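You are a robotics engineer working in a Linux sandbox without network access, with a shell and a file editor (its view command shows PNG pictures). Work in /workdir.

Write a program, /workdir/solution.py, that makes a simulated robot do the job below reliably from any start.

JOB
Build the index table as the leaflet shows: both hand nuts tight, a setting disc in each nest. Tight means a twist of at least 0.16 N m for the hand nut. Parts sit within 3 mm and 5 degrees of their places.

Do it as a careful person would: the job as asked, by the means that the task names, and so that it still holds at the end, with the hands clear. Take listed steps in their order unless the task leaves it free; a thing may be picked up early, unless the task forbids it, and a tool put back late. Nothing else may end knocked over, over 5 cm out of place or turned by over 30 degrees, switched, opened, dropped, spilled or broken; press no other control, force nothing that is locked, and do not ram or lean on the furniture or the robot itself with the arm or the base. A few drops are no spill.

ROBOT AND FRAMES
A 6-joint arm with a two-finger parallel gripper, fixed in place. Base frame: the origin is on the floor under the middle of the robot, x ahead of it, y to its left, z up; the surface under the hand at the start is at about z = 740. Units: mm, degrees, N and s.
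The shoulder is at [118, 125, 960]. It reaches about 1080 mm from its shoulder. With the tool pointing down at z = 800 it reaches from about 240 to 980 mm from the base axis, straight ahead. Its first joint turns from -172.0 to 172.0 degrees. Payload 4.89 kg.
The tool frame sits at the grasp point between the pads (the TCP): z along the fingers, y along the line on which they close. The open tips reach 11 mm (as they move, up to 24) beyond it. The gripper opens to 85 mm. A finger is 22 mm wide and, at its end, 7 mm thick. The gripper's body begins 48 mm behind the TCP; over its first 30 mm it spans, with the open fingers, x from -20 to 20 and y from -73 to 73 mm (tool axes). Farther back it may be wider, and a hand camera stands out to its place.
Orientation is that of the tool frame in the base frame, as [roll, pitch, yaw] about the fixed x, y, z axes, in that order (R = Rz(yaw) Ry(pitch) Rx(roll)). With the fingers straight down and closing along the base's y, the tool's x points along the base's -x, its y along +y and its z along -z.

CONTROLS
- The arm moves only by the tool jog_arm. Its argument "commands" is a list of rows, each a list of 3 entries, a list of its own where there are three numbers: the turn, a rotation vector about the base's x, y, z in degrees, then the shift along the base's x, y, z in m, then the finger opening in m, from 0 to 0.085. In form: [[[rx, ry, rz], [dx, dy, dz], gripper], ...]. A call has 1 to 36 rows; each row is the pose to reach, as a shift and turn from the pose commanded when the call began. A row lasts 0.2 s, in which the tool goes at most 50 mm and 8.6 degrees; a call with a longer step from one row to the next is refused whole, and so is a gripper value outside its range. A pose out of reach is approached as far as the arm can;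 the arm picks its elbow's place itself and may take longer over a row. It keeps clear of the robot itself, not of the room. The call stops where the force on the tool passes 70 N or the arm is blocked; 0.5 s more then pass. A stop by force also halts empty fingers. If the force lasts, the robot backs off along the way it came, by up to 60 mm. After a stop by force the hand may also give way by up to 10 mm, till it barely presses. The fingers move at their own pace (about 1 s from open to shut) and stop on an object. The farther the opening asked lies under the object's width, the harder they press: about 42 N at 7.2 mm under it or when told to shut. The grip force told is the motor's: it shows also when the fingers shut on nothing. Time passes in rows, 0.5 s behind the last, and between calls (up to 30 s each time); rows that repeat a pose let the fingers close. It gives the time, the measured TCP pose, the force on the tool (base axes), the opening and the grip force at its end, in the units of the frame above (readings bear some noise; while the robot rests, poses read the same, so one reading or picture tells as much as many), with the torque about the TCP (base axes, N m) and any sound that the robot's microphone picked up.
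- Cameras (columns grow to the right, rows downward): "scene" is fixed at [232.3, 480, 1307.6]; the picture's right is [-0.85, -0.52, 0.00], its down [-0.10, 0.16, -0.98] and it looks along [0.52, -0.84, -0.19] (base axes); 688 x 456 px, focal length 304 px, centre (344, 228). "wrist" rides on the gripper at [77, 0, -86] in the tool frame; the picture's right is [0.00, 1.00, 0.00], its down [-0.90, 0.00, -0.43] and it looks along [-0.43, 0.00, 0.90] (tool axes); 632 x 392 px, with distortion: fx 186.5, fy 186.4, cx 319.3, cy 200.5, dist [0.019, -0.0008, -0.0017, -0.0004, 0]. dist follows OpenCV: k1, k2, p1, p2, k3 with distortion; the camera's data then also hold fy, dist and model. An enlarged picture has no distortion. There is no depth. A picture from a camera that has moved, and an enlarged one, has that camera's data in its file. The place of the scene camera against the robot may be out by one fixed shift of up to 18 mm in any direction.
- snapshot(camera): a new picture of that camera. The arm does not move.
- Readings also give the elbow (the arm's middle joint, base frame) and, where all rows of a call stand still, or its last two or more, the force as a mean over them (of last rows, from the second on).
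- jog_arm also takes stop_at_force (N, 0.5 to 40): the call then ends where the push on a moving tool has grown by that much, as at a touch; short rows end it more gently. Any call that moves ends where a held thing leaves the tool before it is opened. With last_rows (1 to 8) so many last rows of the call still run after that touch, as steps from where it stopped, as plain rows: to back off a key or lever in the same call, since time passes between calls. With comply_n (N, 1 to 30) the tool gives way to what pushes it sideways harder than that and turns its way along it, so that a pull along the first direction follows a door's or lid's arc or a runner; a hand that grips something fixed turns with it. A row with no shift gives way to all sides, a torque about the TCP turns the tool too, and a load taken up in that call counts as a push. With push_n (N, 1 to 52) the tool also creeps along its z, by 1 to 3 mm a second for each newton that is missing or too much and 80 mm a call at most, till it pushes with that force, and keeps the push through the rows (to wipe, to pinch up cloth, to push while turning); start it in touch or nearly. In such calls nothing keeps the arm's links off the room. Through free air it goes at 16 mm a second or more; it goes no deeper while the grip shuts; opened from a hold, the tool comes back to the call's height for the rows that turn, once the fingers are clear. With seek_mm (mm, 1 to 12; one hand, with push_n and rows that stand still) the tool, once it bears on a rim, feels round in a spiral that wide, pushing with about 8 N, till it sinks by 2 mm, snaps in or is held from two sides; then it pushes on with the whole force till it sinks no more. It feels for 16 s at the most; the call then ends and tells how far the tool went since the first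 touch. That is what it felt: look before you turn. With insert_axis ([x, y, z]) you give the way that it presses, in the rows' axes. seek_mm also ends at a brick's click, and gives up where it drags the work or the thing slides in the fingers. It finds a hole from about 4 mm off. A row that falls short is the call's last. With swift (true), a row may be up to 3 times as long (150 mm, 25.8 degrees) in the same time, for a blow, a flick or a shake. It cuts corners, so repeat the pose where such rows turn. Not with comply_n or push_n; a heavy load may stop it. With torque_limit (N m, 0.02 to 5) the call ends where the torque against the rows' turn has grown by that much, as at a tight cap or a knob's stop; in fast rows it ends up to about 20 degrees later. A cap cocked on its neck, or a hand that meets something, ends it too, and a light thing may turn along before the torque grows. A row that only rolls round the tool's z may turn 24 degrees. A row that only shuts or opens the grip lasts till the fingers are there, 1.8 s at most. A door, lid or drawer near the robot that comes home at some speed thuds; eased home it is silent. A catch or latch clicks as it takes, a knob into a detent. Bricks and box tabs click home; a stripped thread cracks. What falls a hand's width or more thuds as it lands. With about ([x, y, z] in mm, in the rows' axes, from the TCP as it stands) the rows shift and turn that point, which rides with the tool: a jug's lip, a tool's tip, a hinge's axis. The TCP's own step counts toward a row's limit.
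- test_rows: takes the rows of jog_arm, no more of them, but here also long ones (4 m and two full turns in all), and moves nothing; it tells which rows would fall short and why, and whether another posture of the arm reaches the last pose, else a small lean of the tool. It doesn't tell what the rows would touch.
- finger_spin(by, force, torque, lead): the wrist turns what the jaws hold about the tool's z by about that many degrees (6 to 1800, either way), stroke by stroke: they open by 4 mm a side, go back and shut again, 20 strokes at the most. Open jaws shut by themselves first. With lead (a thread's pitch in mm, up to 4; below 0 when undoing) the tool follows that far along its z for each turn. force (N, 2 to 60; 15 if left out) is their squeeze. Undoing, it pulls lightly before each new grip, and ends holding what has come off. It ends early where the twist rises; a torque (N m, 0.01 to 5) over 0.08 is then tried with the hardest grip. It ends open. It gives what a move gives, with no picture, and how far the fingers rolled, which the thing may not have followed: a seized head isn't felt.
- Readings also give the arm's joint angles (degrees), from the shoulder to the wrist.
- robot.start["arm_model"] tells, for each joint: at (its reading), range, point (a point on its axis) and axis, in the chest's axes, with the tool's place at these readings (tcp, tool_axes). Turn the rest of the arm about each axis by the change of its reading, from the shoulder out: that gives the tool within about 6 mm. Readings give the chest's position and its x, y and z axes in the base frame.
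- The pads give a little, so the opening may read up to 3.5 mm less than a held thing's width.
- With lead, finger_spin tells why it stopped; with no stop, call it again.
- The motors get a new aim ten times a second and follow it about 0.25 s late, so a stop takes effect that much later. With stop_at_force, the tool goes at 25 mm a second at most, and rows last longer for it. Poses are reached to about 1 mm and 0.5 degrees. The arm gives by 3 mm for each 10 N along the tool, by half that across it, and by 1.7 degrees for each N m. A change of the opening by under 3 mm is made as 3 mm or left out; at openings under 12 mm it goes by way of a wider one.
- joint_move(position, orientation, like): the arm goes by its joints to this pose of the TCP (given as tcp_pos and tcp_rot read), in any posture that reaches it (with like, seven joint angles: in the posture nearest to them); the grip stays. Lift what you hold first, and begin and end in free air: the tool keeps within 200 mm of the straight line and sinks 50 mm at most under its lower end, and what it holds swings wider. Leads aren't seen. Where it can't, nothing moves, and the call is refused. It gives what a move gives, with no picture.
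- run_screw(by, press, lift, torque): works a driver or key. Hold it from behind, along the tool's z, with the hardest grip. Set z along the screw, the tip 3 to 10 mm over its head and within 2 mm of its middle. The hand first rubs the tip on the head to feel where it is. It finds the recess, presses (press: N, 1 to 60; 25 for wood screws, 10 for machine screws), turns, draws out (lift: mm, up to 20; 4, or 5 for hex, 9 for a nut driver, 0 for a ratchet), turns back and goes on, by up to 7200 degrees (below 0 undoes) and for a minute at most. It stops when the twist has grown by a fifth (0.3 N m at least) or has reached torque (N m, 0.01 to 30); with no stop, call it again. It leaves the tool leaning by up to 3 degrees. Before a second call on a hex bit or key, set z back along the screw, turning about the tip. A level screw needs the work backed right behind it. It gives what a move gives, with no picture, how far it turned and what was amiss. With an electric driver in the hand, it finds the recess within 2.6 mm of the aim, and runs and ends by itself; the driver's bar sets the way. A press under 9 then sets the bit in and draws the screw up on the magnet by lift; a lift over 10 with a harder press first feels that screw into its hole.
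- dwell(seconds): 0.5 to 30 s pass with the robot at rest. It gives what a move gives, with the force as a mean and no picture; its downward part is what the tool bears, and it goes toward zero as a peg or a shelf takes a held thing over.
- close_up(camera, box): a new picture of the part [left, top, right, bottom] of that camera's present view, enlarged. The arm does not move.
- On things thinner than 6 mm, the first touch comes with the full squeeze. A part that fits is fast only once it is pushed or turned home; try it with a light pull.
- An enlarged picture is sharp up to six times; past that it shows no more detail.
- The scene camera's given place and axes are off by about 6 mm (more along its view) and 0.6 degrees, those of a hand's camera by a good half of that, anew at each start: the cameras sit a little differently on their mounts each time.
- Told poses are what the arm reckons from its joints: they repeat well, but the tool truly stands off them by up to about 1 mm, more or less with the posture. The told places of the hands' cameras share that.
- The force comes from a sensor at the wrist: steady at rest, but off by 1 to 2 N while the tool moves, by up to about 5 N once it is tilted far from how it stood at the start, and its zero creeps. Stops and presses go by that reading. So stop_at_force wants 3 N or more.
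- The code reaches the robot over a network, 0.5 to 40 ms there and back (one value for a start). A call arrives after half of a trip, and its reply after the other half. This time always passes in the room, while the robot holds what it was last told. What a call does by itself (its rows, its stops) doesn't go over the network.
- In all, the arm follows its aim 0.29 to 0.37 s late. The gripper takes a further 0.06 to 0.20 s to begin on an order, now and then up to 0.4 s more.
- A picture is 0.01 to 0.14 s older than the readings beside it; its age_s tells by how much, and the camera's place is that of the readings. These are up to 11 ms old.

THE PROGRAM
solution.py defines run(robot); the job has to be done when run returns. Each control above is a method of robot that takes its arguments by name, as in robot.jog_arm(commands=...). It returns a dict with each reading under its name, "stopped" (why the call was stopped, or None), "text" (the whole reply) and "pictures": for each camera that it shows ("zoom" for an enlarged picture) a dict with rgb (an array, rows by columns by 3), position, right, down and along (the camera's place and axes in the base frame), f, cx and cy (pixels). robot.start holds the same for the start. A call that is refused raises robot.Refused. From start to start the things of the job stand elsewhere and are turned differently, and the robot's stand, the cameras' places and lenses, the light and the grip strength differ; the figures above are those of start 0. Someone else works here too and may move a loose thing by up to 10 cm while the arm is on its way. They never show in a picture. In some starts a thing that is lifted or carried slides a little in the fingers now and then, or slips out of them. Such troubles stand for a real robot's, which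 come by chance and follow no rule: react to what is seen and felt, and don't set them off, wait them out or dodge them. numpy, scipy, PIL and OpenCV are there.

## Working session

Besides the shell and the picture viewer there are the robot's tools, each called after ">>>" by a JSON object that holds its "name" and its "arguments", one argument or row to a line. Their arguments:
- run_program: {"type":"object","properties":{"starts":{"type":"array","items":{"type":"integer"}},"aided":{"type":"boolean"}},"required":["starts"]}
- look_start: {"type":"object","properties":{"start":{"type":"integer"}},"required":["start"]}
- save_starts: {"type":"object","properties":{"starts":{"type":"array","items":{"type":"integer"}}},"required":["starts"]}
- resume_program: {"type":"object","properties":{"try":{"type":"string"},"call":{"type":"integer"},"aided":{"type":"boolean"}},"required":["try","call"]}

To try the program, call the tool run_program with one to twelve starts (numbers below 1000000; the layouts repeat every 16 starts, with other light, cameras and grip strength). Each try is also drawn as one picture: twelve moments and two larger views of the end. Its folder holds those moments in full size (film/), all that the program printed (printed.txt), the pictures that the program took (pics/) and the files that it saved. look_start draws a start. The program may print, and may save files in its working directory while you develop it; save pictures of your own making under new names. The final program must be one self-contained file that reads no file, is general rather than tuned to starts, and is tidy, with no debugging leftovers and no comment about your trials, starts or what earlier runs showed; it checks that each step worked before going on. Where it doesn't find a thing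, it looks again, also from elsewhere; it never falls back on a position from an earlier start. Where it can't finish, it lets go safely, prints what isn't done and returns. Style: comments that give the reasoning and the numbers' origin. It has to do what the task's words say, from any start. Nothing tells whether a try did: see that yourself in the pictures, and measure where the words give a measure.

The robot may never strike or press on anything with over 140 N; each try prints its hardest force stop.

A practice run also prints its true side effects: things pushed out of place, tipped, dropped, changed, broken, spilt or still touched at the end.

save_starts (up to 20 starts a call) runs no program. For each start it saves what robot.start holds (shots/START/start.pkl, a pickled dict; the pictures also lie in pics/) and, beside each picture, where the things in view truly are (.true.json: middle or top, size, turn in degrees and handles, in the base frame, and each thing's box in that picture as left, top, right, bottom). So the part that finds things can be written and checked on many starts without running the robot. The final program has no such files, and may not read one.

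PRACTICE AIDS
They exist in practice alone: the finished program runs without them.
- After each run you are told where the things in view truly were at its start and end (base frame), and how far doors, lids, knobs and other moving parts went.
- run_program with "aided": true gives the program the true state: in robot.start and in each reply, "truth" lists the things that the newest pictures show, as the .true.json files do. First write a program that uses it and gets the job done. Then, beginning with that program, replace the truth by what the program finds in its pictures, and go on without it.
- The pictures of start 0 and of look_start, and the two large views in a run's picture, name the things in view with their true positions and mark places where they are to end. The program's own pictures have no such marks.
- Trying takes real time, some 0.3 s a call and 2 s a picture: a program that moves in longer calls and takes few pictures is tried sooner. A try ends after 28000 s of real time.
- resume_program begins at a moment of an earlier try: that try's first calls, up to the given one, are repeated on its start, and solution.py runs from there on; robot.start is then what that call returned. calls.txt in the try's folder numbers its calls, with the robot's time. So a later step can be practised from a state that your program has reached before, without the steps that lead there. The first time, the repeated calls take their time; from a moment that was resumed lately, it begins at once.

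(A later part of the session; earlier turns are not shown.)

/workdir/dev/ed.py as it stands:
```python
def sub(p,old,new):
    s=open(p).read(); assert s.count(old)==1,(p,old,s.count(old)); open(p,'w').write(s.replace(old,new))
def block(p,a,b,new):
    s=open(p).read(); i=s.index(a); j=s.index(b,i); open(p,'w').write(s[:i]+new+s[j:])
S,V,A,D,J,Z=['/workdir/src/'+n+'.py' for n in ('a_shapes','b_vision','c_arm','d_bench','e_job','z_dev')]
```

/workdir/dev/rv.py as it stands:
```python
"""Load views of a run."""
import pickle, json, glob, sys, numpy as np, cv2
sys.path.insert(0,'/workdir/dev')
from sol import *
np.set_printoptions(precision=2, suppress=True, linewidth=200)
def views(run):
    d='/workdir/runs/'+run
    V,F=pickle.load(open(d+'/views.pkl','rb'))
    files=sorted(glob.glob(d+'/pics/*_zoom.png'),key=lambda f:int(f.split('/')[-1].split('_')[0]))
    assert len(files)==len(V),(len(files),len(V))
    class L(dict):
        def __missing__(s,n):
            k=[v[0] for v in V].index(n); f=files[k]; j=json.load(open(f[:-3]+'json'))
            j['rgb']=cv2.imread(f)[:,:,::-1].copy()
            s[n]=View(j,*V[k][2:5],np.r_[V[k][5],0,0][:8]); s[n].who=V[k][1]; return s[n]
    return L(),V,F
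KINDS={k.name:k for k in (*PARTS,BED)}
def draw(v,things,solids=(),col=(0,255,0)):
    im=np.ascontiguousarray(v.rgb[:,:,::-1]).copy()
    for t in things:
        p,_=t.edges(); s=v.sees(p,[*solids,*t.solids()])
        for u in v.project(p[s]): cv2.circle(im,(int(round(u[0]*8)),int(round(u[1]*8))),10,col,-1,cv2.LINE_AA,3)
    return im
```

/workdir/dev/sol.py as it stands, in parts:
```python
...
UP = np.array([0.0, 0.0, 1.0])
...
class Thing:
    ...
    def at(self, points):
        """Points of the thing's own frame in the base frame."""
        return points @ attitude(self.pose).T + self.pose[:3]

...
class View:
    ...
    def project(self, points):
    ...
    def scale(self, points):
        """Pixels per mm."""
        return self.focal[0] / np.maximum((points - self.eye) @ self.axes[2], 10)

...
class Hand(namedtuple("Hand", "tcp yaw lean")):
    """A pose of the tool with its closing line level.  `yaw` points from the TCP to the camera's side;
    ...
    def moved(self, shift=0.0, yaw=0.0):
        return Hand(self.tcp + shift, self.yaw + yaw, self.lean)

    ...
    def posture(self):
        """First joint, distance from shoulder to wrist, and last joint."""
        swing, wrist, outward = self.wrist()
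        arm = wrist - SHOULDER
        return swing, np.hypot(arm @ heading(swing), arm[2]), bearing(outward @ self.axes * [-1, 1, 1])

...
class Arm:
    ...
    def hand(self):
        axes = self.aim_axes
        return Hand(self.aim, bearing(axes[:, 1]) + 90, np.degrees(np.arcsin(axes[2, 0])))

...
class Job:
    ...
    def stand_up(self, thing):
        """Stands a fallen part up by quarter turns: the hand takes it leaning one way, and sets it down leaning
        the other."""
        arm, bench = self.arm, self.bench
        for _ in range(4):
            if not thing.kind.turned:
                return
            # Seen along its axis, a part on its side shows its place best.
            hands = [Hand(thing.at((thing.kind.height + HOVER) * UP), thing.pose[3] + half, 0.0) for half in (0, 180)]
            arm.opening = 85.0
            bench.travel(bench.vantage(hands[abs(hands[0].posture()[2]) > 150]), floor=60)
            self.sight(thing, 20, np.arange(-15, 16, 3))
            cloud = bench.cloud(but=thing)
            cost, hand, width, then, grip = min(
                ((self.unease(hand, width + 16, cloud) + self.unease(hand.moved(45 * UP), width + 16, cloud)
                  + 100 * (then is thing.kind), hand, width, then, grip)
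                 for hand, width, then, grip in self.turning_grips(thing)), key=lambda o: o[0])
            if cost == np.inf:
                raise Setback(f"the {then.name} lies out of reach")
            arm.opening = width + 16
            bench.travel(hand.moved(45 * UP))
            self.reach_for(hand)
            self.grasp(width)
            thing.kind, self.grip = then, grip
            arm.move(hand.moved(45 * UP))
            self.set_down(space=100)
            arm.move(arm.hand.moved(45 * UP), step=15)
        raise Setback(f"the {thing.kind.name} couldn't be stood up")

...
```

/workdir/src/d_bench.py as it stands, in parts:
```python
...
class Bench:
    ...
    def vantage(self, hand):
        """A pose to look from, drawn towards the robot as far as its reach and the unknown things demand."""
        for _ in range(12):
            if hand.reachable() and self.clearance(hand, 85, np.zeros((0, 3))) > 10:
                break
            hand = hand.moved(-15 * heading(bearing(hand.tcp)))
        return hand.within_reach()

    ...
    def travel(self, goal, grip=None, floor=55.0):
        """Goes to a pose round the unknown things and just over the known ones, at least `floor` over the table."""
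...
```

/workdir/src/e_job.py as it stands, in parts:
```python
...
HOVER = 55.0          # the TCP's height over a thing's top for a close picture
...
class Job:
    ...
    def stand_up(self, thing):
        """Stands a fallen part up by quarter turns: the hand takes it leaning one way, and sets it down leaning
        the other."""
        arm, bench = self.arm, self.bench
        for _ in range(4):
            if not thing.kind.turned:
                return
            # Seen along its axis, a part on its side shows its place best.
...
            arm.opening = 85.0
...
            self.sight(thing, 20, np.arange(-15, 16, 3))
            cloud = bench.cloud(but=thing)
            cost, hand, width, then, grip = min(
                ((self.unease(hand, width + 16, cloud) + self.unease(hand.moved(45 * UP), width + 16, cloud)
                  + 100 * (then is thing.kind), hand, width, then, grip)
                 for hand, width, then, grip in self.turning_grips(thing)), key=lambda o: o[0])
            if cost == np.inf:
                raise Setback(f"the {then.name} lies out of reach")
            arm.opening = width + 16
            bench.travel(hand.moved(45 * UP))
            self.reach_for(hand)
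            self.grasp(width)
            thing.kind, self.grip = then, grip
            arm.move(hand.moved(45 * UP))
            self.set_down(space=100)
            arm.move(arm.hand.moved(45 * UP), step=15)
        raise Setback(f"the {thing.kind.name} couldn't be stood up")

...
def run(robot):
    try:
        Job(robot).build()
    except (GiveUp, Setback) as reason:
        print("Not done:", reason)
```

>>> {"name": "run_program", "arguments": {
  "starts": [32,33,34,35,36,37,38,39]
}}

```text
start 32: the program crashed; ended at 777 s after 406 calls; force stops 0; side effects: none; picture: runs/023_start32/film.png
truly, at the start (base frame, mm): bed plate middle [569.0, -499.0, 788.0], turned -135.0 degrees; short bush middle [418.0, -468.0, 745.0], turned -4.0 degrees; tall bush middle [525.0, -370.0, 748.0], turned 145.0 degrees; driver wheel middle [278.0, -668.0, 759.0], turned -130.0 degrees; star wheel middle [420.0, -814.0, 755.0], turned -38.0 degrees; toothed pulley middle [619.0, -663.0, 750.0], turned -164.0 degrees; dial plate middle [714.0, -206.0, 753.0], turned -17.0 degrees; disc nest middle [924.0, -320.0, 748.0], turned -65.0 degrees; setting disc middle [180.0, -769.0, 746.0], turned 38.0 degrees; disc nest middle [909.0, -84.0, 748.0], turned -22.0 degrees; setting disc middle [461.0, -954.0, 746.0], turned 161.0 degrees; disc nest middle [949.0, -184.0, 748.0], turned -151.0 degrees; setting disc middle [205.0, -879.0, 746.0], turned -129.0 degrees; disc nest middle [937.0, -499.0, 748.0], turned -10.0 degrees; setting disc middle [361.0, -942.0, 746.0], turned 30.0 degrees; hand nut middle [459.0, -420.0, 750.0], turned 65.0 degrees
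truly, at the end (base frame, mm): bed plate middle [569.0, -499.0, 788.0], turned -135.0 degrees; tall bush middle [608.0, -460.0, 765.0], turned 145.0 degrees; driver wheel middle [524.0, -540.0, 786.0], turned -149.0 degrees; star wheel middle [608.0, -459.0, 788.0], turned -46.0 degrees; toothed pulley middle [534.0, -534.0, 816.0], turned -104.0 degrees; dial plate middle [714.0, -206.0, 753.0], turned -17.0 degrees; disc nest middle [924.0, -320.0, 748.0], turned -65.0 degrees; setting disc middle [180.0, -769.0, 746.0], turned 38.0 degrees; disc nest middle [909.0, -84.0, 748.0], turned -22.0 degrees; setting disc middle [461.0, -954.0, 746.0], turned 161.0 degrees; disc nest middle [949.0, -184.0, 748.0], turned -151.0 degrees; setting disc middle [205.0, -879.0, 746.0], turned -129.0 degrees; disc nest middle [937.0, -499.0, 748.0], turned -10.0 degrees; setting disc middle [361.0, -942.0, 746.0], turned 30.0 degrees; hand nut middle [459.0, -420.0, 750.0], turned 65.0 degrees; leaflet middle [754.0, -764.0, 873.0], turned -139.0 degrees
looking round: the arm was stopped on its way
toothed pulley: injected drop at 37 mm
toothed pulley: the pulley didn't drop onto its square
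toothed pulley: the pulley didn't drop onto its square
toothed pulley: the pulley didn't drop onto its square
toothed pulley: the pulley didn't drop onto its square
toothed pulley: the toothed pulley doesn't sit right
Traceback (most recent call last):
  File "solution.py", line 1589, in run
    try: _r0(robot)
         ~~~^^^^^^^
  File "solution.py", line 1523, in run
    Job(robot).build()
    ~~~~~~~~~~~~~~~~^^
  File "solution.py", line 1504, in build
    self.do(step)
    ~~~~~~~^^^^^^
  File "solution.py", line 1460, in do
    self.put_on(thing, step)
    ~~~~~~~~~~~^^^^^^^^^^^^^
  File "solution.py", line 1600, in _put
    try: _p0(self, thing, step)
         ~~~^^^^^^^^^^^^^^^^^^^
  File "solution.py", line 1399, in put_on
    self.stand_up(thing)
    ~~~~~~~~~~~~~^^^^^^^
  File "solution.py", line 1172, in stand_up
    bench.travel(bench.vantage(hands[abs(hands[0].posture()[2]) > 150]), floor=60)
                               ~~~~~^^^^^^^^^^^^^^^^^^^^^^^^^^^^^^^^^^
TypeError: list indices must be integers or slices, not numpy.bool

start 33: the program crashed; ended at 660 s after 367 calls; force stops 0; side effects: none; picture: runs/023_start33/film.png
truly, at the start (base frame, mm): bed plate middle [548.0, -517.0, 788.0], turned 137.0 degrees; short bush middle [381.0, -389.0, 745.0], turned 41.0 degrees; tall bush middle [577.0, -238.0, 748.0], turned 68.0 degrees; driver wheel middle [228.0, -665.0, 759.0], turned -139.0 degrees; star wheel middle [436.0, -711.0, 755.0], turned -131.0 degrees; toothed pulley middle [316.0, -586.0, 750.0], turned -61.0 degrees; dial plate middle [985.0, -343.0, 753.0], turned 104.0 degrees; disc nest middle [706.0, -348.0, 748.0], turned -127.0 degrees; setting disc middle [294.0, -790.0, 746.0], turned -77.0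 degrees; disc nest middle [689.0, -236.0, 748.0], turned -114.0 degrees; setting disc middle [155.0, -787.0, 746.0], turned -139.0 degrees; disc nest middle [851.0, -461.0, 748.0], turned -121.0 degrees; setting disc middle [226.0, -983.0, 746.0], turned -84.0 degrees; disc nest middle [805.0, -125.0, 748.0], turned 45.0 degrees; setting disc middle [175.0, -886.0, 746.0], turned 119.0 degrees; hand nut middle [77.0, -756.0, 750.0], turned 23.0 degrees
truly, at the end (base frame, mm): bed plate middle [548.0, -516.0, 788.0], turned 137.0 degrees; driver wheel middle [503.0, -475.0, 786.0], turned 137.0 degrees; toothed pulley middle [511.0, -483.0, 808.0], turned -45.0 degrees; dial plate middle [588.0, -554.0, 810.0], turned 46.0 degrees; disc nest middle [537.0, -555.0, 813.0], turned -127.0 degrees; setting disc middle [294.0, -790.0, 746.0], turned -77.0 degrees; setting disc middle [155.0, -787.0, 746.0], turned -139.0 degrees; disc nest middle [632.0, -532.0, 818.0], turned -129.0 degrees; setting disc middle [226.0, -983.0, 746.0], turned -84.0 degrees; disc nest middle [805.0, -125.0, 748.0], turned 45.0 degrees; setting disc middle [175.0, -886.0, 746.0], turned 119.0 degrees; hand nut middle [588.0, -554.0, 834.0], turned 25.0 degrees; hand nut middle [511.0, -482.0, 829.0], turned -126.0 degrees; leaflet middle [736.0, -722.0, 873.0], turned -137.0 degrees
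hand nut on the star post: injected drop at 107 mm
disc nest 2: injected drop at 49 mm
Traceback (most recent call last):
  File "solution.py", line 1589, in run
    try: _r0(robot)
         ~~~^^^^^^^
  File "solution.py", line 1523, in run
    Job(robot).build()
    ~~~~~~~~~~~~~~~~^^
  File "solution.py", line 1504, in build
    self.do(step)
    ~~~~~~~^^^^^^
  File "solution.py", line 1460, in do
    self.put_on(thing, step)
    ~~~~~~~~~~~^^^^^^^^^^^^^
  File "solution.py", line 1600, in _put
    try: _p0(self, thing, step)
         ~~~^^^^^^^^^^^^^^^^^^^
  File "solution.py", line 1399, in put_on
    self.stand_up(thing)
    ~~~~~~~~~~~~~^^^^^^^
  File "solution.py", line 1172, in stand_up
    bench.travel(bench.vantage(hands[abs(hands[0].posture()[2]) > 150]), floor=60)
                               ~~~~~^^^^^^^^^^^^^^^^^^^^^^^^^^^^^^^^^^
TypeError: list indices must be integers or slices, not numpy.bool

start 34: the program ran to its end; ended at 678 s after 220 calls; force stops 0; side effects: none; picture: runs/023_start34/film.png
truly, at the start (base frame, mm): bed plate middle [475.0, -460.0, 788.0], turned -135.0 degrees; short bush middle [283.0, -351.0, 745.0], turned 46.0 degrees; tall bush middle [388.0, -221.0, 748.0], turned -139.0 degrees; driver wheel middle [207.0, -564.0, 759.0], turned -131.0 degrees; star wheel middle [296.0, -749.0, 755.0], turned -142.0 degrees; toothed pulley middle [344.0, -417.0, 750.0], turned 105.0 degrees; dial plate middle [583.0, -194.0, 753.0], turned -135.0 degrees; disc nest middle [824.0, -365.0, 748.0], turned -20.0 degrees; setting disc middle [89.0, -643.0, 746.0], turned 150.0 degrees; disc nest middle [388.0, -321.0, 748.0], turned -12.0 degrees; setting disc middle [153.0, -724.0, 746.0], turned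 -15.0 degrees; disc nest middle [814.0, -183.0, 748.0], turned 67.0 degrees; setting disc middle [187.0, -812.0, 746.0], turned -46.0 degrees; disc nest middle [665.0, -77.0, 748.0], turned 160.0 degrees; setting disc middle [366.0, -900.0, 746.0], turned 96.0 degrees; hand nut middle [58.0, -567.0, 750.0], turned 118.0 degrees
truly, at the end (base frame, mm): bed plate middle [475.0, -460.0, 788.0], turned -135.0 degrees; short bush middle [319.0, -493.0, 752.0], turned -130.0 degrees; tall bush middle [513.0, -422.0, 765.0], turned -144.0 degrees; driver wheel middle [207.0, -564.0, 759.0], turned -131.0 degrees; star wheel middle [296.0, -749.0, 755.0], turned -142.0 degrees; toothed pulley middle [344.0, -417.0, 750.0], turned 105.0 degrees; dial plate middle [583.0, -194.0, 753.0], turned -135.0 degrees; disc nest middle [824.0, -365.0, 748.0], turned -20.0 degrees; setting disc middle [89.0, -643.0, 746.0], turned 150.0 degrees; disc nest middle [388.0, -321.0, 748.0], turned -12.0 degrees; setting disc middle [153.0, -724.0, 746.0], turned -15.0 degrees; disc nest middle [814.0, -183.0, 748.0], turned 67.0 degrees; setting disc middle [187.0, -812.0, 746.0], turned -46.0 degrees; disc nest middle [665.0, -77.0, 748.0], turned 160.0 degrees; setting disc middle [366.0, -900.0, 746.0], turned 96.0 degrees; hand nut middle [58.0, -567.0, 750.0], turned 118.0 degrees
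tall bush: injected drop at 13 mm
short bush: injected drop at 51 mm
Not done (no short bush was found): short bush, driver wheel, star wheel, toothed pulley, hand nut on the driver post, dial plate, hand nut on the star post, disc nest 1, disc nest 2, disc nest 3, disc nest 4, setting disc 1, setting disc 2, setting disc 3, setting disc 4

start 35: the program crashed; ended at 247 s after 104 calls; force stops 0; side effects: none; picture: runs/023_start35/film.png
truly, at the start (base frame, mm): bed plate middle [457.0, -428.0, 788.0], turned 51.0 degrees; short bush middle [416.0, -691.0, 745.0], turned -128.0 degrees; tall bush middle [357.0, -297.0, 748.0], turned -44.0 degrees; driver wheel middle [228.0, -561.0, 759.0], turned 134.0 degrees; star wheel middle [296.0, -727.0, 755.0], turned 55.0 degrees; toothed pulley middle [629.0, -447.0, 750.0], turned 46.0 degrees; dial plate middle [612.0, -189.0, 753.0], turned -133.0 degrees; disc nest middle [665.0, -339.0, 748.0], turned -122.0 degrees; setting disc middle [148.0, -763.0, 746.0], turned -26.0 degrees; disc nest middle [907.0, -206.0, 748.0], turned 18.0 degrees; setting disc middle [157.0, -908.0, 746.0], turned 131.0 degrees; disc nest middle [750.0, -410.0, 748.0], turned -18.0 degrees; setting disc middle [280.0, -899.0, 746.0], turned -9.0 degrees; disc nest middle [766.0, -120.0, 748.0], turned 162.0 degrees; setting disc middle [99.0, -594.0, 746.0], turned 98.0 degrees; hand nut middle [252.0, -387.0, 750.0], turned -139.0 degrees
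truly, at the end (base frame, mm): bed plate middle [457.0, -428.0, 788.0], turned 51.0 degrees; short bush middle [507.0, -632.0, 752.0], turned -48.0 degrees; tall bush middle [422.0, -470.0, 765.0], turned -49.0 degrees; driver wheel middle [228.0, -561.0, 759.0], turned 134.0 degrees; star wheel middle [296.0, -727.0, 755.0], turned 55.0 degrees; toothed pulley middle [629.0, -447.0, 750.0], turned 46.0 degrees; dial plate middle [612.0, -189.0, 753.0], turned -133.0 degrees; disc nest middle [665.0, -339.0, 748.0], turned -122.0 degrees; setting disc middle [148.0, -763.0, 746.0], turned -26.0 degrees; disc nest middle [907.0, -206.0, 748.0], turned 18.0 degrees; setting disc middle [157.0, -908.0, 746.0], turned 131.0 degrees; disc nest middle [750.0, -410.0, 748.0], turned -18.0 degrees; setting disc middle [280.0, -899.0, 746.0], turned -9.0 degrees; disc nest middle [766.0, -120.0, 748.0], turned 162.0 degrees; setting disc middle [99.0, -594.0, 746.0], turned 98.0 degrees; hand nut middle [252.0, -387.0, 750.0], turned -139.0 degrees
tall bush: injected drop at 99 mm
tall bush: the tall bush isn't where it was
short bush: injected drop at 118 mm
Traceback (most recent call last):
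  File "solution.py", line 1589, in run
    try: _r0(robot)
         ~~~^^^^^^^
  File "solution.py", line 1523, in run
    Job(robot).build()
    ~~~~~~~~~~~~~~~~^^
  File "solution.py", line 1504, in build
    self.do(step)
    ~~~~~~~^^^^^^
  File "solution.py", line 1460, in do
    self.put_on(thing, step)
    ~~~~~~~~~~~^^^^^^^^^^^^^
  File "solution.py", line 1600, in _put
    try: _p0(self, thing, step)
         ~~~^^^^^^^^^^^^^^^^^^^
  File "solution.py", line 1399, in put_on
    self.stand_up(thing)
    ~~~~~~~~~~~~~^^^^^^^
  File "solution.py", line 1172, in stand_up
    bench.travel(bench.vantage(hands[abs(hands[0].posture()[2]) > 150]), floor=60)
                               ~~~~~^^^^^^^^^^^^^^^^^^^^^^^^^^^^^^^^^^
TypeError: list indices must be integers or slices, not numpy.bool

start 36: the program crashed; ended at 375 s after 192 calls; force stops 0; side effects: none; picture: runs/023_start36/film.png
truly, at the start (base frame, mm): bed plate middle [505.0, -515.0, 788.0], turned -132.0 degrees; short bush middle [460.0, -290.0, 745.0], turned 110.0 degrees; tall bush middle [331.0, -325.0, 748.0], turned -167.0 degrees; driver wheel middle [150.0, -559.0, 759.0], turned -34.0 degrees; star wheel middle [339.0, -697.0, 755.0], turned -119.0 degrees; toothed pulley middle [238.0, -455.0, 750.0], turned 50.0 degrees; dial plate middle [604.0, -207.0, 753.0], turned -137.0 degrees; disc nest middle [934.0, -372.0, 748.0], turned 15.0 degrees; setting disc middle [212.0, -735.0, 746.0], turned 41.0 degrees; disc nest middle [423.0, -367.0, 748.0], turned -130.0 degrees; setting disc middle [65.0, -806.0, 746.0], turned -162.0 degrees; disc nest middle [787.0, -143.0, 748.0], turned 55.0 degrees; setting disc middle [297.0, -971.0, 746.0], turned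 -105.0 degrees; setting disc middle [302.0, -834.0, 746.0], turned 61.0 degrees; hand nut middle [93.0, -717.0, 750.0], turned -6.0 degrees; hand nut middle [664.0, -336.0, 750.0], turned -103.0 degrees
truly, at the end (base frame, mm): 
short bush: injected drop at 95 mm
toothed pulley: injected drop at 9 mm
toothed pulley: the pulley didn't drop onto its square
Traceback (most recent call last):
  File "solution.py", line 1589, in run
    try: _r0(robot)
         ~~~^^^^^^^
  File "solution.py", line 1523, in run
    Job(robot).build()
    ~~~~~~~~~~~~~~~~^^
  File "solution.py", line 1504, in build
    self.do(step)
    ~~~~~~~^^^^^^
  File "solution.py", line 1460, in do
    self.put_on(thing, step)
    ~~~~~~~~~~~^^^^^^^^^^^^^
  File "solution.py", line 1600, in _put
    try: _p0(self, thing, step)
         ~~~^^^^^^^^^^^^^^^^^^^
  File "solution.py", line 1402, in put_on
    self.pick(thing, step.seat())
    ~~~~~~~~~^^^^^^^^^^^^^^^^^^^^
  File "solution.py", line 1125, in pick
    self.stand_up(thing)
    ~~~~~~~~~~~~~^^^^^^^
  File "solution.py", line 1172, in stand_up
    bench.travel(bench.vantage(hands[abs(hands[0].posture()[2]) > 150]), floor=60)
                               ~~~~~^^^^^^^^^^^^^^^^^^^^^^^^^^^^^^^^^^
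TypeError: list indices must be integers or slices, not numpy.bool

start 37: the program crashed; ended at 232 s after 135 calls; force stops 0; side effects: none; picture: runs/023_start37/film.png
truly, at the start (base frame, mm): bed plate middle [475.0, -542.0, 788.0], turned -130.0 degrees; short bush middle [470.0, -718.0, 745.0], turned -26.0 degrees; tall bush middle [396.0, -395.0, 748.0], turned 116.0 degrees; driver wheel middle [132.0, -655.0, 759.0], turned -21.0 degrees; star wheel middle [352.0, -772.0, 755.0], turned -130.0 degrees; toothed pulley middle [347.0, -421.0, 750.0], turned 44.0 degrees; dial plate middle [581.0, -257.0, 753.0], turned -129.0 degrees; disc nest middle [778.0, -123.0, 748.0], turned -74.0 degrees; setting disc middle [56.0, -802.0, 746.0], turned -84.0 degrees; disc nest middle [804.0, -480.0, 748.0], turned -24.0 degrees; setting disc middle [219.0, -802.0, 746.0], turned -126.0 degrees; disc nest middle [758.0, -302.0, 748.0], turned 61.0 degrees; setting disc middle [381.0, -969.0, 746.0], turned 60.0 degrees; disc nest middle [703.0, -423.0, 748.0], turned -42.0 degrees; setting disc middle [292.0, -929.0, 746.0], turned -154.0 degrees; hand nut middle [206.0, -519.0, 750.0], turned 133.0 degrees
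truly, at the end (base frame, mm): bed plate middle [475.0, -542.0, 788.0], turned -130.0 degrees; driver wheel middle [436.0, -589.0, 786.0], turned -130.0 degrees; star wheel middle [510.0, -500.0, 788.0], turned -130.0 degrees; toothed pulley middle [443.0, -581.0, 808.0], turned 138.0 degrees; dial plate middle [581.0, -257.0, 753.0], turned -129.0 degrees; setting disc middle [56.0, -802.0, 746.0], turned -84.0 degrees; disc nest middle [804.0, -480.0, 748.0], turned -24.0 degrees; setting disc middle [219.0, -802.0, 746.0], turned -126.0 degrees; disc nest middle [758.0, -302.0, 748.0], turned 61.0 degrees; setting disc middle [381.0, -969.0, 746.0], turned 60.0 degrees; disc nest middle [703.0, -423.0, 748.0], turned -42.0 degrees; setting disc middle [292.0, -929.0, 746.0], turned -154.0 degrees; hand nut middle [206.0, -519.0, 750.0], turned 133.0 degrees; hand nut middle [413.0, -468.0, 750.0], turned -111.0 degrees; leaflet middle [642.0, -783.0, 873.0], turned -142.0 degrees
hand nut on the driver post: injected drop at 53 mm
Traceback (most recent call last):
  File "solution.py", line 1589, in run
    try: _r0(robot)
         ~~~^^^^^^^
  File "solution.py", line 1523, in run
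    Job(robot).build()
    ~~~~~~~~~~~~~~~~^^
  File "solution.py", line 1504, in build
    self.do(step)
    ~~~~~~~^^^^^^
  File "solution.py", line 1460, in do
    self.put_on(thing, step)
    ~~~~~~~~~~~^^^^^^^^^^^^^
  File "solution.py", line 1600, in _put
    try: _p0(self, thing, step)
         ~~~^^^^^^^^^^^^^^^^^^^
  File "solution.py", line 1399, in put_on
    self.stand_up(thing)
    ~~~~~~~~~~~~~^^^^^^^
  File "solution.py", line 1172, in stand_up
    bench.travel(bench.vantage(hands[abs(hands[0].posture()[2]) > 150]), floor=60)
                               ~~~~~^^^^^^^^^^^^^^^^^^^^^^^^^^^^^^^^^^
TypeError: list indices must be integers or slices, not numpy.bool

start 38: the program crashed; ended at 1219 s after 563 calls; force stops 0; side effects: none; picture: runs/023_start38/film.png
truly, at the start (base frame, mm): bed plate middle [502.0, -498.0, 788.0], turned -137.0 degrees; short bush middle [695.0, -490.0, 745.0], turned 46.0 degrees; tall bush middle [478.0, -301.0, 748.0], turned -100.0 degrees; driver wheel middle [226.0, -604.0, 759.0], turned -136.0 degrees; star wheel middle [355.0, -729.0, 755.0], turned -127.0 degrees; toothed pulley middle [273.0, -478.0, 750.0], turned -65.0 degrees; dial plate middle [651.0, -175.0, 753.0], turned 40.0 degrees; disc nest middle [699.0, -362.0, 748.0], turned 23.0 degrees; setting disc middle [182.0, -867.0, 746.0], turned -17.0 degrees; disc nest middle [843.0, -399.0, 748.0], turned 37.0 degrees; setting disc middle [427.0, -883.0, 746.0], turned 179.0 degrees; disc nest middle [758.0, -77.0, 748.0], turned 127.0 degrees; setting disc middle [157.0, -731.0, 746.0], turned 172.0 degrees; disc nest middle [822.0, -306.0, 748.0], turned 39.0 degrees; setting disc middle [581.0, -592.0, 746.0],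 turned -40.0 degrees; hand nut middle [117.0, -665.0, 750.0], turned -136.0 degrees
truly, at the end (base frame, mm): bed plate middle [502.0, -497.0, 788.0], turned -137.0 degrees; driver wheel middle [457.0, -539.0, 786.0], turned -137.0 degrees; star wheel middle [542.0, -460.0, 788.0], turned -137.0 degrees; toothed pulley middle [465.0, -532.0, 808.0], turned 41.0 degrees; dial plate middle [542.0, -460.0, 810.0], turned 43.0 degrees; disc nest middle [539.0, -512.0, 813.0], turned -7.0 degrees; setting disc middle [182.0, -867.0, 746.0], turned -17.0 degrees; disc nest middle [594.0, -462.0, 813.0], turned -151.0 degrees; setting disc middle [427.0, -883.0, 746.0], turned 179.0 degrees; disc nest middle [563.0, -338.0, 761.0], turned 124.0 degrees; setting disc middle [157.0, -731.0, 746.0], turned 172.0 degrees; disc nest middle [544.0, -409.0, 813.0], turned 9.0 degrees; setting disc middle [581.0, -592.0, 746.0], turned -40.0 degrees; hand nut middle [542.0, -460.0, 834.0], turned -114.0 degrees; hand nut middle [465.0, -531.0, 829.0], turned 7.0 degrees; leaflet middle [743.0, -683.0, 873.0], turned -136.0 degrees
short bush: injected drop at 82 mm
star wheel: injected drop at 113 mm
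star wheel: the star wheel isn't where it was
star wheel: the star wheel isn't where it was
dial plate: injected drop at 99 mm
dial plate: the dial plate isn't where it was
dial plate: the dial plate isn't where it was
disc nest 2: the disc nest didn't go on
disc nest 2: the arm was stopped on its way
disc nest 4: injected drop at 96 mm
disc nest 4: the disc nest isn't where it was
Traceback (most recent call last):
  File "solution.py", line 1589, in run
    try: _r0(robot)
         ~~~^^^^^^^
  File "solution.py", line 1523, in run
    Job(robot).build()
    ~~~~~~~~~~~~~~~~^^
  File "solution.py", line 1504, in build
    self.do(step)
    ~~~~~~~^^^^^^
  File "solution.py", line 1460, in do
    self.put_on(thing, step)
    ~~~~~~~~~~~^^^^^^^^^^^^^
  File "solution.py", line 1600, in _put
    try: _p0(self, thing, step)
         ~~~^^^^^^^^^^^^^^^^^^^
  File "solution.py", line 1402, in put_on
    self.pick(thing, step.seat())
    ~~~~~~~~~^^^^^^^^^^^^^^^^^^^^
  File "solution.py", line 1125, in pick
    self.stand_up(thing)
    ~~~~~~~~~~~~~^^^^^^^
  File "solution.py", line 1172, in stand_up
    bench.travel(bench.vantage(hands[abs(hands[0].posture()[2]) > 150]), floor=60)
                               ~~~~~^^^^^^^^^^^^^^^^^^^^^^^^^^^^^^^^^^
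TypeError: list indices must be integers or slices, not numpy.bool

start 39: the program crashed; ended at 229 s after 122 calls; force stops 0; side effects: none; picture: runs/023_start39/film.png
truly, at the start (base frame, mm): bed plate middle [437.0, -552.0, 788.0], turned -159.0 degrees; short bush middle [322.0, -400.0, 745.0], turned 156.0 degrees; tall bush middle [408.0, -353.0, 748.0], turned 51.0 degrees; driver wheel middle [140.0, -650.0, 759.0], turned -128.0 degrees; star wheel middle [249.0, -766.0, 755.0], turned -43.0 degrees; toothed pulley middle [291.0, -451.0, 750.0], turned -124.0 degrees; dial plate middle [557.0, -243.0, 753.0], turned 48.0 degrees; disc nest middle [861.0, -410.0, 748.0], turned 97.0 degrees; setting disc middle [106.0, -870.0, 746.0], turned 40.0 degrees; disc nest middle [637.0, -426.0, 748.0], turned -115.0 degrees; setting disc middle [-8.0, -773.0, 746.0], turned 26.0 degrees; disc nest middle [756.0, -345.0, 748.0], turned -28.0 degrees; setting disc middle [435.0, -917.0, 746.0], turned 149.0 degrees; disc nest middle [862.0, -248.0, 748.0], turned -79.0 degrees; setting disc middle [172.0, -913.0, 746.0], turned -66.0 degrees; hand nut middle [179.0, -518.0, 750.0], turned 89.0 degrees
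truly, at the end (base frame, mm): bed plate middle [437.0, -552.0, 788.0], turned -159.0 degrees; driver wheel middle [380.0, -574.0, 786.0], turned -159.0 degrees; star wheel middle [489.0, -533.0, 788.0], turned -69.0 degrees; toothed pulley middle [313.0, -445.0, 750.0], turned 117.0 degrees; dial plate middle [557.0, -243.0, 753.0], turned 48.0 degrees; disc nest middle [861.0, -410.0, 748.0], turned 97.0 degrees; setting disc middle [106.0, -870.0, 746.0], turned 40.0 degrees; disc nest middle [637.0, -426.0, 748.0], turned -115.0 degrees; setting disc middle [-8.0, -773.0, 746.0], turned 26.0 degrees; disc nest middle [756.0, -345.0, 748.0], turned -28.0 degrees; setting disc middle [435.0, -917.0, 746.0], turned 149.0 degrees; disc nest middle [862.0, -248.0, 748.0], turned -79.0 degrees; setting disc middle [172.0, -913.0, 746.0], turned -66.0 degrees; hand nut middle [179.0, -518.0, 750.0], turned 89.0 degrees; hand nut middle [247.0, -494.0, 750.0], turned 130.0 degrees
star wheel: the star wheel isn't where it was
toothed pulley: injected drop at 50 mm
Traceback (most recent call last):
  File "solution.py", line 1589, in run
    try: _r0(robot)
         ~~~^^^^^^^
  File "solution.py", line 1523, in run
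    Job(robot).build()
    ~~~~~~~~~~~~~~~~^^
  File "solution.py", line 1504, in build
    self.do(step)
    ~~~~~~~^^^^^^
  File "solution.py", line 1460, in do
    self.put_on(thing, step)
    ~~~~~~~~~~~^^^^^^^^^^^^^
  File "solution.py", line 1600, in _put
    try: _p0(self, thing, step)
         ~~~^^^^^^^^^^^^^^^^^^^
  File "solution.py", line 1402, in put_on
    self.pick(thing, step.seat())
    ~~~~~~~~~^^^^^^^^^^^^^^^^^^^^
  File "solution.py", line 1125, in pick
    self.stand_up(thing)
    ~~~~~~~~~~~~~^^^^^^^
  File "solution.py", line 1172, in stand_up
    bench.travel(bench.vantage(hands[abs(hands[0].posture()[2]) > 150]), floor=60)
                               ~~~~~^^^^^^^^^^^^^^^^^^^^^^^^^^^^^^^^^^
TypeError: list indices must be integers or slices, not numpy.bool
```

```bash
cd /workdir; PYTHONPATH=dev python3 - <<'E'
from ed import *
sub(J,"""            hands = [Hand(thing.at((thing.kind.height + HOVER) * UP), thing.pose[3] + half, 0.0) for half in (0, 180)]
            arm.opening = 85.0
            bench.travel(bench.vantage(hands[abs(hands[0].posture()[2]) > 150]), floor=60)
""","""            hand = Hand(thing.at((thing.kind.height + HOVER) * UP), thing.pose[3], 0.0)
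            arm.opening = 85.0
            bench.travel(bench.vantage(hand.moved(yaw=180 * (abs(hand.posture()[2]) > 150))), floor=60)
""")
E
for s in 32 33 34 35 36 37 38 39; do echo "== $s"; grep -E "^>>>|hunt cand|strays" runs/023_start$s/dev.txt | sed -E 's/stock missing (\[[^]]*\]).*strays/stock \1 strays/; s/ +/ /g' | grep -v "stock \[\] strays \[\]" | awk '/hunt cand/{c++; if(c>1) next} !/hunt cand/{c=0} {print}' | cut -c1-130 | head -24; done
```

```text
== 32
 stock ['setting disc'] strays [[360.0, -940.0], [468.0, -1052.0], [486.0, -1114.0], [611.0, -1090.0], [715.0, -997.0]]
>>> looking round: the arm was stopped on its way
 stock ['setting disc'] strays [[360.0, -940.0], [468.0, -1052.0], [486.0, -1114.0], [611.0, -1090.0], [715.0, -997.0]]
 stock [] strays [[1076.0, -616.0]]
>>> toothed pulley: injected drop at 37 mm
 stock [] strays [[466.0, -1053.0], [487.0, -1114.0], [613.0, -1090.0]]
>>> toothed pulley: the pulley didn't drop onto its square
 stock ['setting disc'] strays [[360.0, -940.0], [468.0, -1051.0], [489.0, -1110.0], [613.0, -1090.0]]
>>> toothed pulley: the pulley didn't drop onto its square
 stock ['setting disc'] strays [[360.0, -940.0], [468.0, -1052.0], [459.0, -953.0], [487.0, -1114.0], [613.0, -1091.0], [718.0, -9
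>>> toothed pulley: the pulley didn't drop onto its square
 stock [] strays [[467.0, -1053.0], [486.0, -1115.0], [613.0, -1090.0]]
>>> toothed pulley: the pulley didn't drop onto its square
 stock ['setting disc'] strays [[360.0, -941.0], [467.0, -1053.0], [460.0, -952.0], [486.0, -1114.0], [613.0, -1091.0], [722.0, -9
>>> toothed pulley: the toothed pulley doesn't sit right
 stock ['toothed pulley'] strays [[468.0, -1052.0], [487.0, -1114.0], [613.0, -1090.0], [722.0, -992.0]]
 hunt cand side q=0.49 [ 856.79 -888.78 739.24 349.96 -0.32 2.78] False
>>> hunt found side [ 857. -889. 0. 348. 0. 0.] ['0.41']
== 33
>>> hand nut on the star post: injected drop at 107 mm
 stock ['setting disc'] strays [[295.0, -788.0], [415.0, -1097.0]]
>>> disc nest 2: injected drop at 49 mm
 stock ['disc nest'] strays [[415.0, -1097.0]]
 hunt cand flipped q=0.41 [ 440.3 -1053.28 782.64 0. -1.92 4.56] True
>>> hunt found flipped [ 631. -530. 65. 0. 0. 0.] ['0.63']
== 34
 stock [] strays [[336.0, -1109.0], [339.0, -1031.0], [409.0, -981.0]]
>>> tall bush: injected drop at 13 mm
 stock ['tall bush'] strays [[332.0, -1110.0], [328.0, -1042.0], [350.0, -1019.0], [409.0, -981.0]]
 hunt cand side q=0.41 [ 364.99 -999.02 741.44 133.73 2.77 2.16] True
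>>> hunt found up [ 484. -375. 18. 0. 0. 0.] ['0.55']
>>> short bush: injected drop at 51 mm
 stock ['short bush'] strays [[334.0, -1111.0], [340.0, -1030.0], [409.0, -981.0]]
 hunt cand side q=0.41 [ 304.28 -1075.32 741.46 -3.17 0. 0. ] True
 stock ['short bush'] strays [[323.0, -1054.0], [536.0, -951.0], [847.0, -37.0], [958.0, -605.0], [1056.0, -277.0]]
 hunt cand side q=0.29 [ 624.09 -960.7 740.79 131.52 0. 0. ] True
 stock ['short bush'] strays [[157.0, -1014.0], [332.0, -1046.0], [412.0, -981.0], [517.0, -1061.0], [1150.0, -363.0]]
 hunt cand side q=0.43 [ 302.97 -1092.56 742.22 160.44 0. 0. ] True
>>> Not done (no short bush was found): short bush, driver wheel, star wheel, toothed pulley, hand nut on the driver post, dial pl
== 35
 stock [] strays [[981.0, -156.0]]
>>> tall bush: injected drop at 99 mm
 stock [] strays [[981.0, -153.0]]
>>> tall bush: the tall bush isn't where it was
 stock [] strays [[979.0, -153.0]]
>>> short bush: injected drop at 118 mm
 stock ['short bush'] strays [[508.0, -631.0], [981.0, -153.0]]
 hunt cand side q=0.43 [ 552.26 -709.06 742.65 141.03 0. 0. ] True
>>> hunt found side [ 505. -629. -1. 35. 0. 0.] ['0.52']
== 36
 stock ['disc nest'] strays [[713.0, -42.0], [977.0, -156.0]]
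 stock [] strays [[850.0, -26.0]]
>>> short bush: injected drop at 95 mm
>>> toothed pulley: injected drop at 9 mm
>>> toothed pulley: the pulley didn't drop onto its square
== 37
 stock [] strays [[943.0, -694.0]]
>>> hand nut on the driver post: injected drop at 53 mm
 stock ['hand nut'] strays [[410.0, -464.0], [942.0, -697.0], [1060.0, -570.0]]
 hunt cand flipped q=0.86 [ 414.14 -467.2 740.11 24.72 -0.28 -0.61] False
>>> hunt found flipped [ 414. -467. -0. 25. 0. 0.] ['0.86']
== 38
 stock [] strays [[397.0, -1053.0], [411.0, -1116.0], [539.0, -1096.0], [970.0, -148.0], [1030.0, -595.0]]
>>> short bush: injected drop at 82 mm
 stock ['short bush'] strays [[396.0, -1054.0], [409.0, -1115.0], [539.0, -1096.0], [972.0, -151.0]]
 hunt cand side q=0.43 [ 481.54 -1021.17 736.71 55.73 2.56 3.05] True
>>> hunt found up [ 570. -512. 16. 0. 0. 0.] ['0.82']
>>> star wheel: injected drop at 113 mm
 stock [] strays [[397.0, -1053.0], [411.0, -1115.0], [539.0, -1096.0], [971.0, -150.0], [1041.0, -585.0]]
>>> star wheel: the star wheel isn't where it was
 stock [] strays [[399.0, -1052.0], [411.0, -1115.0], [539.0, -1096.0], [971.0, -149.0], [1038.0, -590.0]]
>>> star wheel: the star wheel isn't where it was
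 stock [] strays [[398.0, -1053.0], [411.0, -1114.0], [539.0, -1096.0], [972.0, -151.0], [1041.0, -584.0]]
>>> dial plate: injected drop at 99 mm
 stock [] strays [[398.0, -1053.0], [410.0, -1116.0], [539.0, -1096.0], [972.0, -151.0], [1036.0, -593.0]]
>>> dial plate: the dial plate isn't where it was
 stock [] strays [[398.0, -1053.0], [410.0, -1116.0], [539.0, -1096.0], [969.0, -149.0], [1048.0, -571.0]]
>>> dial plate: the dial plate isn't where it was
 stock ['dial plate'] strays [[396.0, -1055.0], [407.0, -1117.0], [539.0, -1096.0], [969.0, -147.0], [1036.0, -591.0]]
 hunt cand up q=0.13 [834.5 -80.08 828.51 52.7 -3.77 2.81] True
>>> hunt found up [ 595. -322. 20. 38. -12. 7.] ['0.62']
>>> disc nest 2: the disc nest didn't go on
>>> disc nest 2: the arm was stopped on its way
 stock [] strays [[397.0, -1054.0], [410.0, -1116.0], [539.0, -1096.0], [971.0, -150.0], [1031.0, -593.0]]
>>> disc nest 4: injected drop at 96 mm
 stock [] strays [[396.0, -1055.0], [406.0, -1119.0], [539.0, -1096.0], [972.0, -150.0], [1031.0, -599.0]]
== 39
 stock ['disc nest'] strays [[474.0, -1138.0], [864.0, -247.0], [962.0, -663.0]]
 stock [] strays [[474.0, -1138.0], [962.0, -663.0]]
>>> star wheel: the star wheel isn't where it was
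 stock ['disc nest'] strays [[268.0, -1174.0], [472.0, -1142.0], [864.0, -247.0], [984.0, -634.0]]
>>> toothed pulley: injected drop at 50 mm
 stock [] strays [[473.0, -1140.0], [982.0, -641.0]]
```

```bash
cd /workdir; grep -B6 -m1 "looking round" runs/023_start32/dev.txt | grep -v picture | cut -c1-220; echo; grep -B14 -m1 "disc nest 2: the arm was stopped" runs/023_start38/dev.txt | grep -v picture | sed -E 's/ +/ /g; s/ r=\[[^]]*\]//' | cut -c1-170
```

```text
#26 t=56.6 travel<overview n=10 p=[ 286.  -552.9 1120.8] y=-148.0 l=0.0 e=[-0.1 -0.6  0.2] r=[-0.1  0.   0.1] F=[0.2, 0.5, -0.5] T=[-0.07, 0.03, 0.01] w=85.0  
#28 t=59.4 travel<overview n=10 p=[  58.3 -619.5 1120.3] y=-170.0 l=0.0 e=[-0.1 -0.2 -0.3] r=[ 0.1 -0.2  0.3] F=[0.6, 0.2, -0.5] T=[-0.03, 0.09, 0.01] w=85.0  
#30 t=61.0 travel<overview n=10 p=[ -22.  -611.5 1120.6] y=168.0 l=0.0 e=[155.8 -15.4   0. ] r=[-0.  -0.2 14.5] F=[0.5, -0.1, -0.4] T=[0.01, 0.07, 0.01] w=85.0  
>>> looking round: the arm was stopped on its way

#477 t=1014.6 travel<carry n=18 p=[ 594.4 -462.2 858.1] y=-112.5 l=-0.3 e=[ 0.9 -0. 7.3] F=[1.6, 2.4, 14.8] T=[0.16, 0.46, -0.18] w=56.6 
 fit check_work assembly q=0.68 x [ 500.91 -497.56 740.53 222.65 0. 0. ] d [-0.32 -0.22 0. -0.15 0. 0. ]
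 locate check_grip disc nest q=0.71 x [ 594.05 -461.6 834.83 104.9 -0.32 0.78] d [-0.09 0.61 0. 0. ]
 refine check_grip disc nest q=0.70 x [ 594.07 -461.51 834.93 104.9 0.27 0.77] d [ 0.03 0.09 0.1 0. 0.59 -0.02]
#480 t=1016.1 thread_on<put_on n=3 p=[ 594.5 -462.9 857.3] y=-112.5 l=-0.3 e=[ 1.3 -0.1 17.5] F=[5.7, 7.5, 50.2] T=[0.58, 1.75, -0.24] w=56.6 
#481 t=1017.1 lower<thread_on n=7 p=[ 594.8 -463.4 857.4] y=-112.7 l=0.2 e=[ 0.3 -0.5 31.1] F=[0.8, 2.2, 5.8] T=[0.08, 0.17, -0.13] w=56.6 in row 3: the force on the tool
#482 t=1023.0 thread_on<put_on n=3 p=[ 597.5 -459.5 836.9] y=-112.8 l=0.2 e=[ 2.7 3.9 -20.5] F=[-0.7, -0.7, 1.9] T=[0.04, -0.06, -0.02] w=56.6 in row 3: it sank and bears
#483 t=1040.6 thread_on<put_on n=3 p=[ 601.3 -466.1 835.3] y=-110.0 l=0.6 e=[ 3.8 -6.6 -1.6] F=[1.9, 0.1, 5.3] T=[0.03, 0.04, -0.04] w=56.6 
#484 t=1057.5 thread_on<put_on n=3 p=[ 598.8 -469.3 835.3] y=-110.0 l=0.6 e=[ 1.3 -9.8 1.6] F=[2.4, -2.6, 4.9] T=[0.09, 0.03, 0.04] w=56.6 
#485 t=1074.4 thread_on<put_on n=3 p=[ 599.2 -476.1 835. ] y=-106.7 l=0.7 e=[ 1.7 -16.6 1.2] F=[1.9, -1.3, 6.5] T=[0.09, 0.01, -0.04] w=56.6 
>>> disc nest 2: the disc nest didn't go on
#486 t=1078.4 travel<carry n=14 p=[ 748.6 -418.7 790.9] y=-75.8 l=-0.3 e=[ 0.9 -15.6 -0.9] F=[-1.0, -0.4, 1.1] T=[0.02, -0.15, -0.03] w=56.6 
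>>> disc nest 2: the arm was stopped on its way
```

```bash
cd /workdir; cat > dev/last.py <<'E'
# last.py out run:n[:x,y,z] ... : crops of pictures round a point
from rv import *
out=[]
for a in sys.argv[1:]:
    run,n,*p=a.split(':'); L,V,F=views(run)
    ns=[v[0] for v in V]; n=ns[int(n)] if int(n)<0 else int(n); v=L[n]
    im=np.ascontiguousarray(v.rgb[:,:,::-1]); h,w=im.shape[:2]
    if p:
        x=np.array(eval(p[0]),float); u=v.project(x); r=int(max(30,55*v.scale(x)))
        im=cv2.getRectSubPix(im,(2*r,2*r),tuple(map(float,u)))
    else: im=im[:,w//2-h//2:w//2+h//2]
    im=cv2.resize(im,(310,310),interpolation=cv2.INTER_CUBIC); cv2.putText(im,'%s #%d'%(run[-2:],n),(3,14),0,0.5,(255,0,255)); out.append(im)
while len(out)%5: out.append(out[0]*0)
cv2.imwrite('/tmp/m.png',np.vstack([np.hstack(out[k:k+5]) for k in range(0,len(out),5)]))
E
cd dev; grep -A12 "injected" ../runs/023_start32/dev.txt | grep -m3 "picture" | cut -c1-60; grep -E "picture (sight|hunt)" ../runs/023_start32/dev.txt | tail -16 | tr '\n' ' '; echo; grep -E "picture hunt" ../runs/023_start34/dev.txt | cut -d' ' -f1 | tr '\n' ' '; echo;  grep -E "picture hunt" ../runs/023_start33/dev.txt | cut -d' ' -f1 | tr '\n' ' '; echo; grep -E "picture hunt" ../runs/023_start35/dev.txt | cut -d' ' -f1 | tr '\n' ' '; grep -E "locate sight toothed" ../runs/023_start3[269]/dev.txt | cut -c9-120; tail -8 ../runs/023_start38/dev.txt | cut -c1-150
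```

```text
#109 picture overview<look_again
#111 picture overview<look_again
#113 picture overview<look_again
#40 picture sight<pick #55 picture sight<pick #70 picture sight<pick #85 picture sight<pick #100 picture sight<pick #119 picture sight<pick #179 picture sight<pick #239 picture sight<pick #300 picture sight<pick #360 picture sight<pick #401 picture hunt<_hunt #403 picture hunt<_hunt #405 picture hunt<_hunt #406 picture hunt<_hunt 
#55 #57 #59 #60 #63 #65 #67 #68 #71 #73 #75 #76 #131 #133 #135 #136 #139 #141 #143 #144 #147 #149 #151 #152 #163 #165 #167 #168 #171 #173 #175 #176 #179 #181 #183 #184 #198 #200 #202 #203 #206 #208 #210 #211 #214 #216 #218 #219 
#354 #356 #358 #359 #362 #364 #366 #367 
#83 #85 #87 #88 #91 #93 #95 #96 #99 #101 #103 #104 023_start32/dev.txt:   locate sight toothed pulley q=0.98 x [ 619.13 -663.    740.58    0.      0.      0.  ] d 
023_start32/dev.txt:   locate sight toothed pulley q=0.50 x [ 619.11 -663.    740.58   89.17    0.      0.  ] d 
023_start32/dev.txt:   locate sight toothed pulley q=0.72 x [ 668.93 -617.51  740.58    0.      0.      0.  ] d 
023_start32/dev.txt:   locate sight toothed pulley q=0.66 x [ 668.94 -617.51  740.58    6.62    0.      0.  ] d 
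023_start32/dev.txt:   locate sight toothed pulley q=0.72 x [ 403.28 -472.63  740.58    0.      0.      0.  ] d 
023_start32/dev.txt:   locate sight toothed pulley q=0.63 x [ 403.28 -472.64  740.58    7.58    0.      0.  ] d 
023_start32/dev.txt:   locate sight toothed pulley q=0.73 x [ 400.47 -475.65  740.58    0.      0.      0.  ] d 
023_start32/dev.txt:   locate sight toothed pulley q=0.66 x [ 400.46 -475.66  740.58   63.8     0.      0.  ] d 
023_start32/dev.txt:   locate sight toothed pulley q=0.67 x [ 400.9  -474.97  740.58    0.      0.      0.  ] d 
023_start32/dev.txt:   locate sight toothed pulley q=0.64 x [ 400.91 -474.98  740.58   18.54    0.      0.  ] d 
023_start32/dev.txt:   locate sight toothed pulley q=0.70 x [ 403.39 -472.42  740.58    0.      0.      0.  ] d 
023_start32/dev.txt:   locate sight toothed pulley q=0.67 x [ 403.38 -472.41  740.58   74.68    0.      0.  ] d 
023_start36/dev.txt:   locate sight toothed pulley q=0.98 x [ 238.35 -454.42  740.44    0.      0.      0.  ] d 
023_start36/dev.txt:   locate sight toothed pulley q=0.50 x [ 238.34 -454.39  740.44   48.      0.      0.  ] d 
023_start36/dev.txt:   locate sight toothed pulley q=0.69 x [ 323.83 -485.13  740.44    0.      0.      0.  ] d 
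023_start36/dev.txt:   locate sight toothed pulley q=0.66 x [ 323.82 -485.14  740.44   60.37    0.      0.  ] d 
023_start36/dev.txt:   locate sight toothed pulley q=0.24 x [ 360.73 -466.29  740.44    0.      0.      0.  ] d 
023_start36/dev.txt:   locate sight toothed pulley q=0.65 x [ 362.65 -470.    740.44   17.89    0.      0.  ] d 
023_start39/dev.txt:   locate sight toothed pulley q=0.92 x [ 291.48 -451.59  739.45    0.      0.      0.  ] d 
023_start39/dev.txt:   locate sight toothed pulley q=0.44 x [ 291.51 -451.61  739.45   89.12    0.      0.  ] d 
023_start39/dev.txt:   locate sight toothed pulley q=0.26 x [ 311.23 -440.72  739.45    0.      0.      0.  ] d 
023_start39/dev.txt:   locate sight toothed pulley q=0.59 x [ 313.02 -445.65  739.45   27.95    0.      0.  ] d 
#559 picture overview<look_again
#560 t=1209.9 travel<overview n=11 p=[ -24.8 -721.1 1191.1] y=-178.0 l=0.0 e=[0.  0.2 0.6] r=[ 0.2 -0.1  0. ] F=[-0.2, -0.5, 1.4] T=[0.08, -0.04, -0.0
#561 picture overview<look_again
   stock missing [] [('setting disc', 155.0, -731.0), ('setting disc', 180.0, -866.0), ('setting disc', 426.0, -882.0), ('setting disc', 580.0, -591.0
#562 t=1218.7 travel<pick n=29 p=[ 561.  -335.6  811.4] y=90.0 l=0.0 e=[-0.4  0.2 -0.1] r=[-0.1 -0.2 -0.2] F=[-1.2, -0.4, 1.1] T=[0.04, -0.19, -0.04] 
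#563 picture sight<pick
   locate sight disc nest q=0.30 x [ 563.28 -345.54  740.53    0.      0.      0.  ] d [ 1.9  -9.73  0.    0.  ]
   locate sight disc nest q=0.42 x [ 562.9  -342.79  740.53    0.      0.      0.  ] d [ 1.53 -6.98  0.    0.  ]
```

```bash
cd /workdir/dev; python3 last.py 023_start32:119 023_start32:179 023_start32:300 023_start36:-1 023_start39:-1 023_start38:563 023_start33:364:632,-532,818 023_start33:366:632,-532,818 023_start37:-3:413,-468,750 023_start35:85:507,-632,752 023_start34:139:319,-493,752 023_start34:141:319,-493,752 023_start34:143:319,-493,752 023_start34:147:319,-493,752 023_start34:151:319,-493,752
```

```text
(no output)
```

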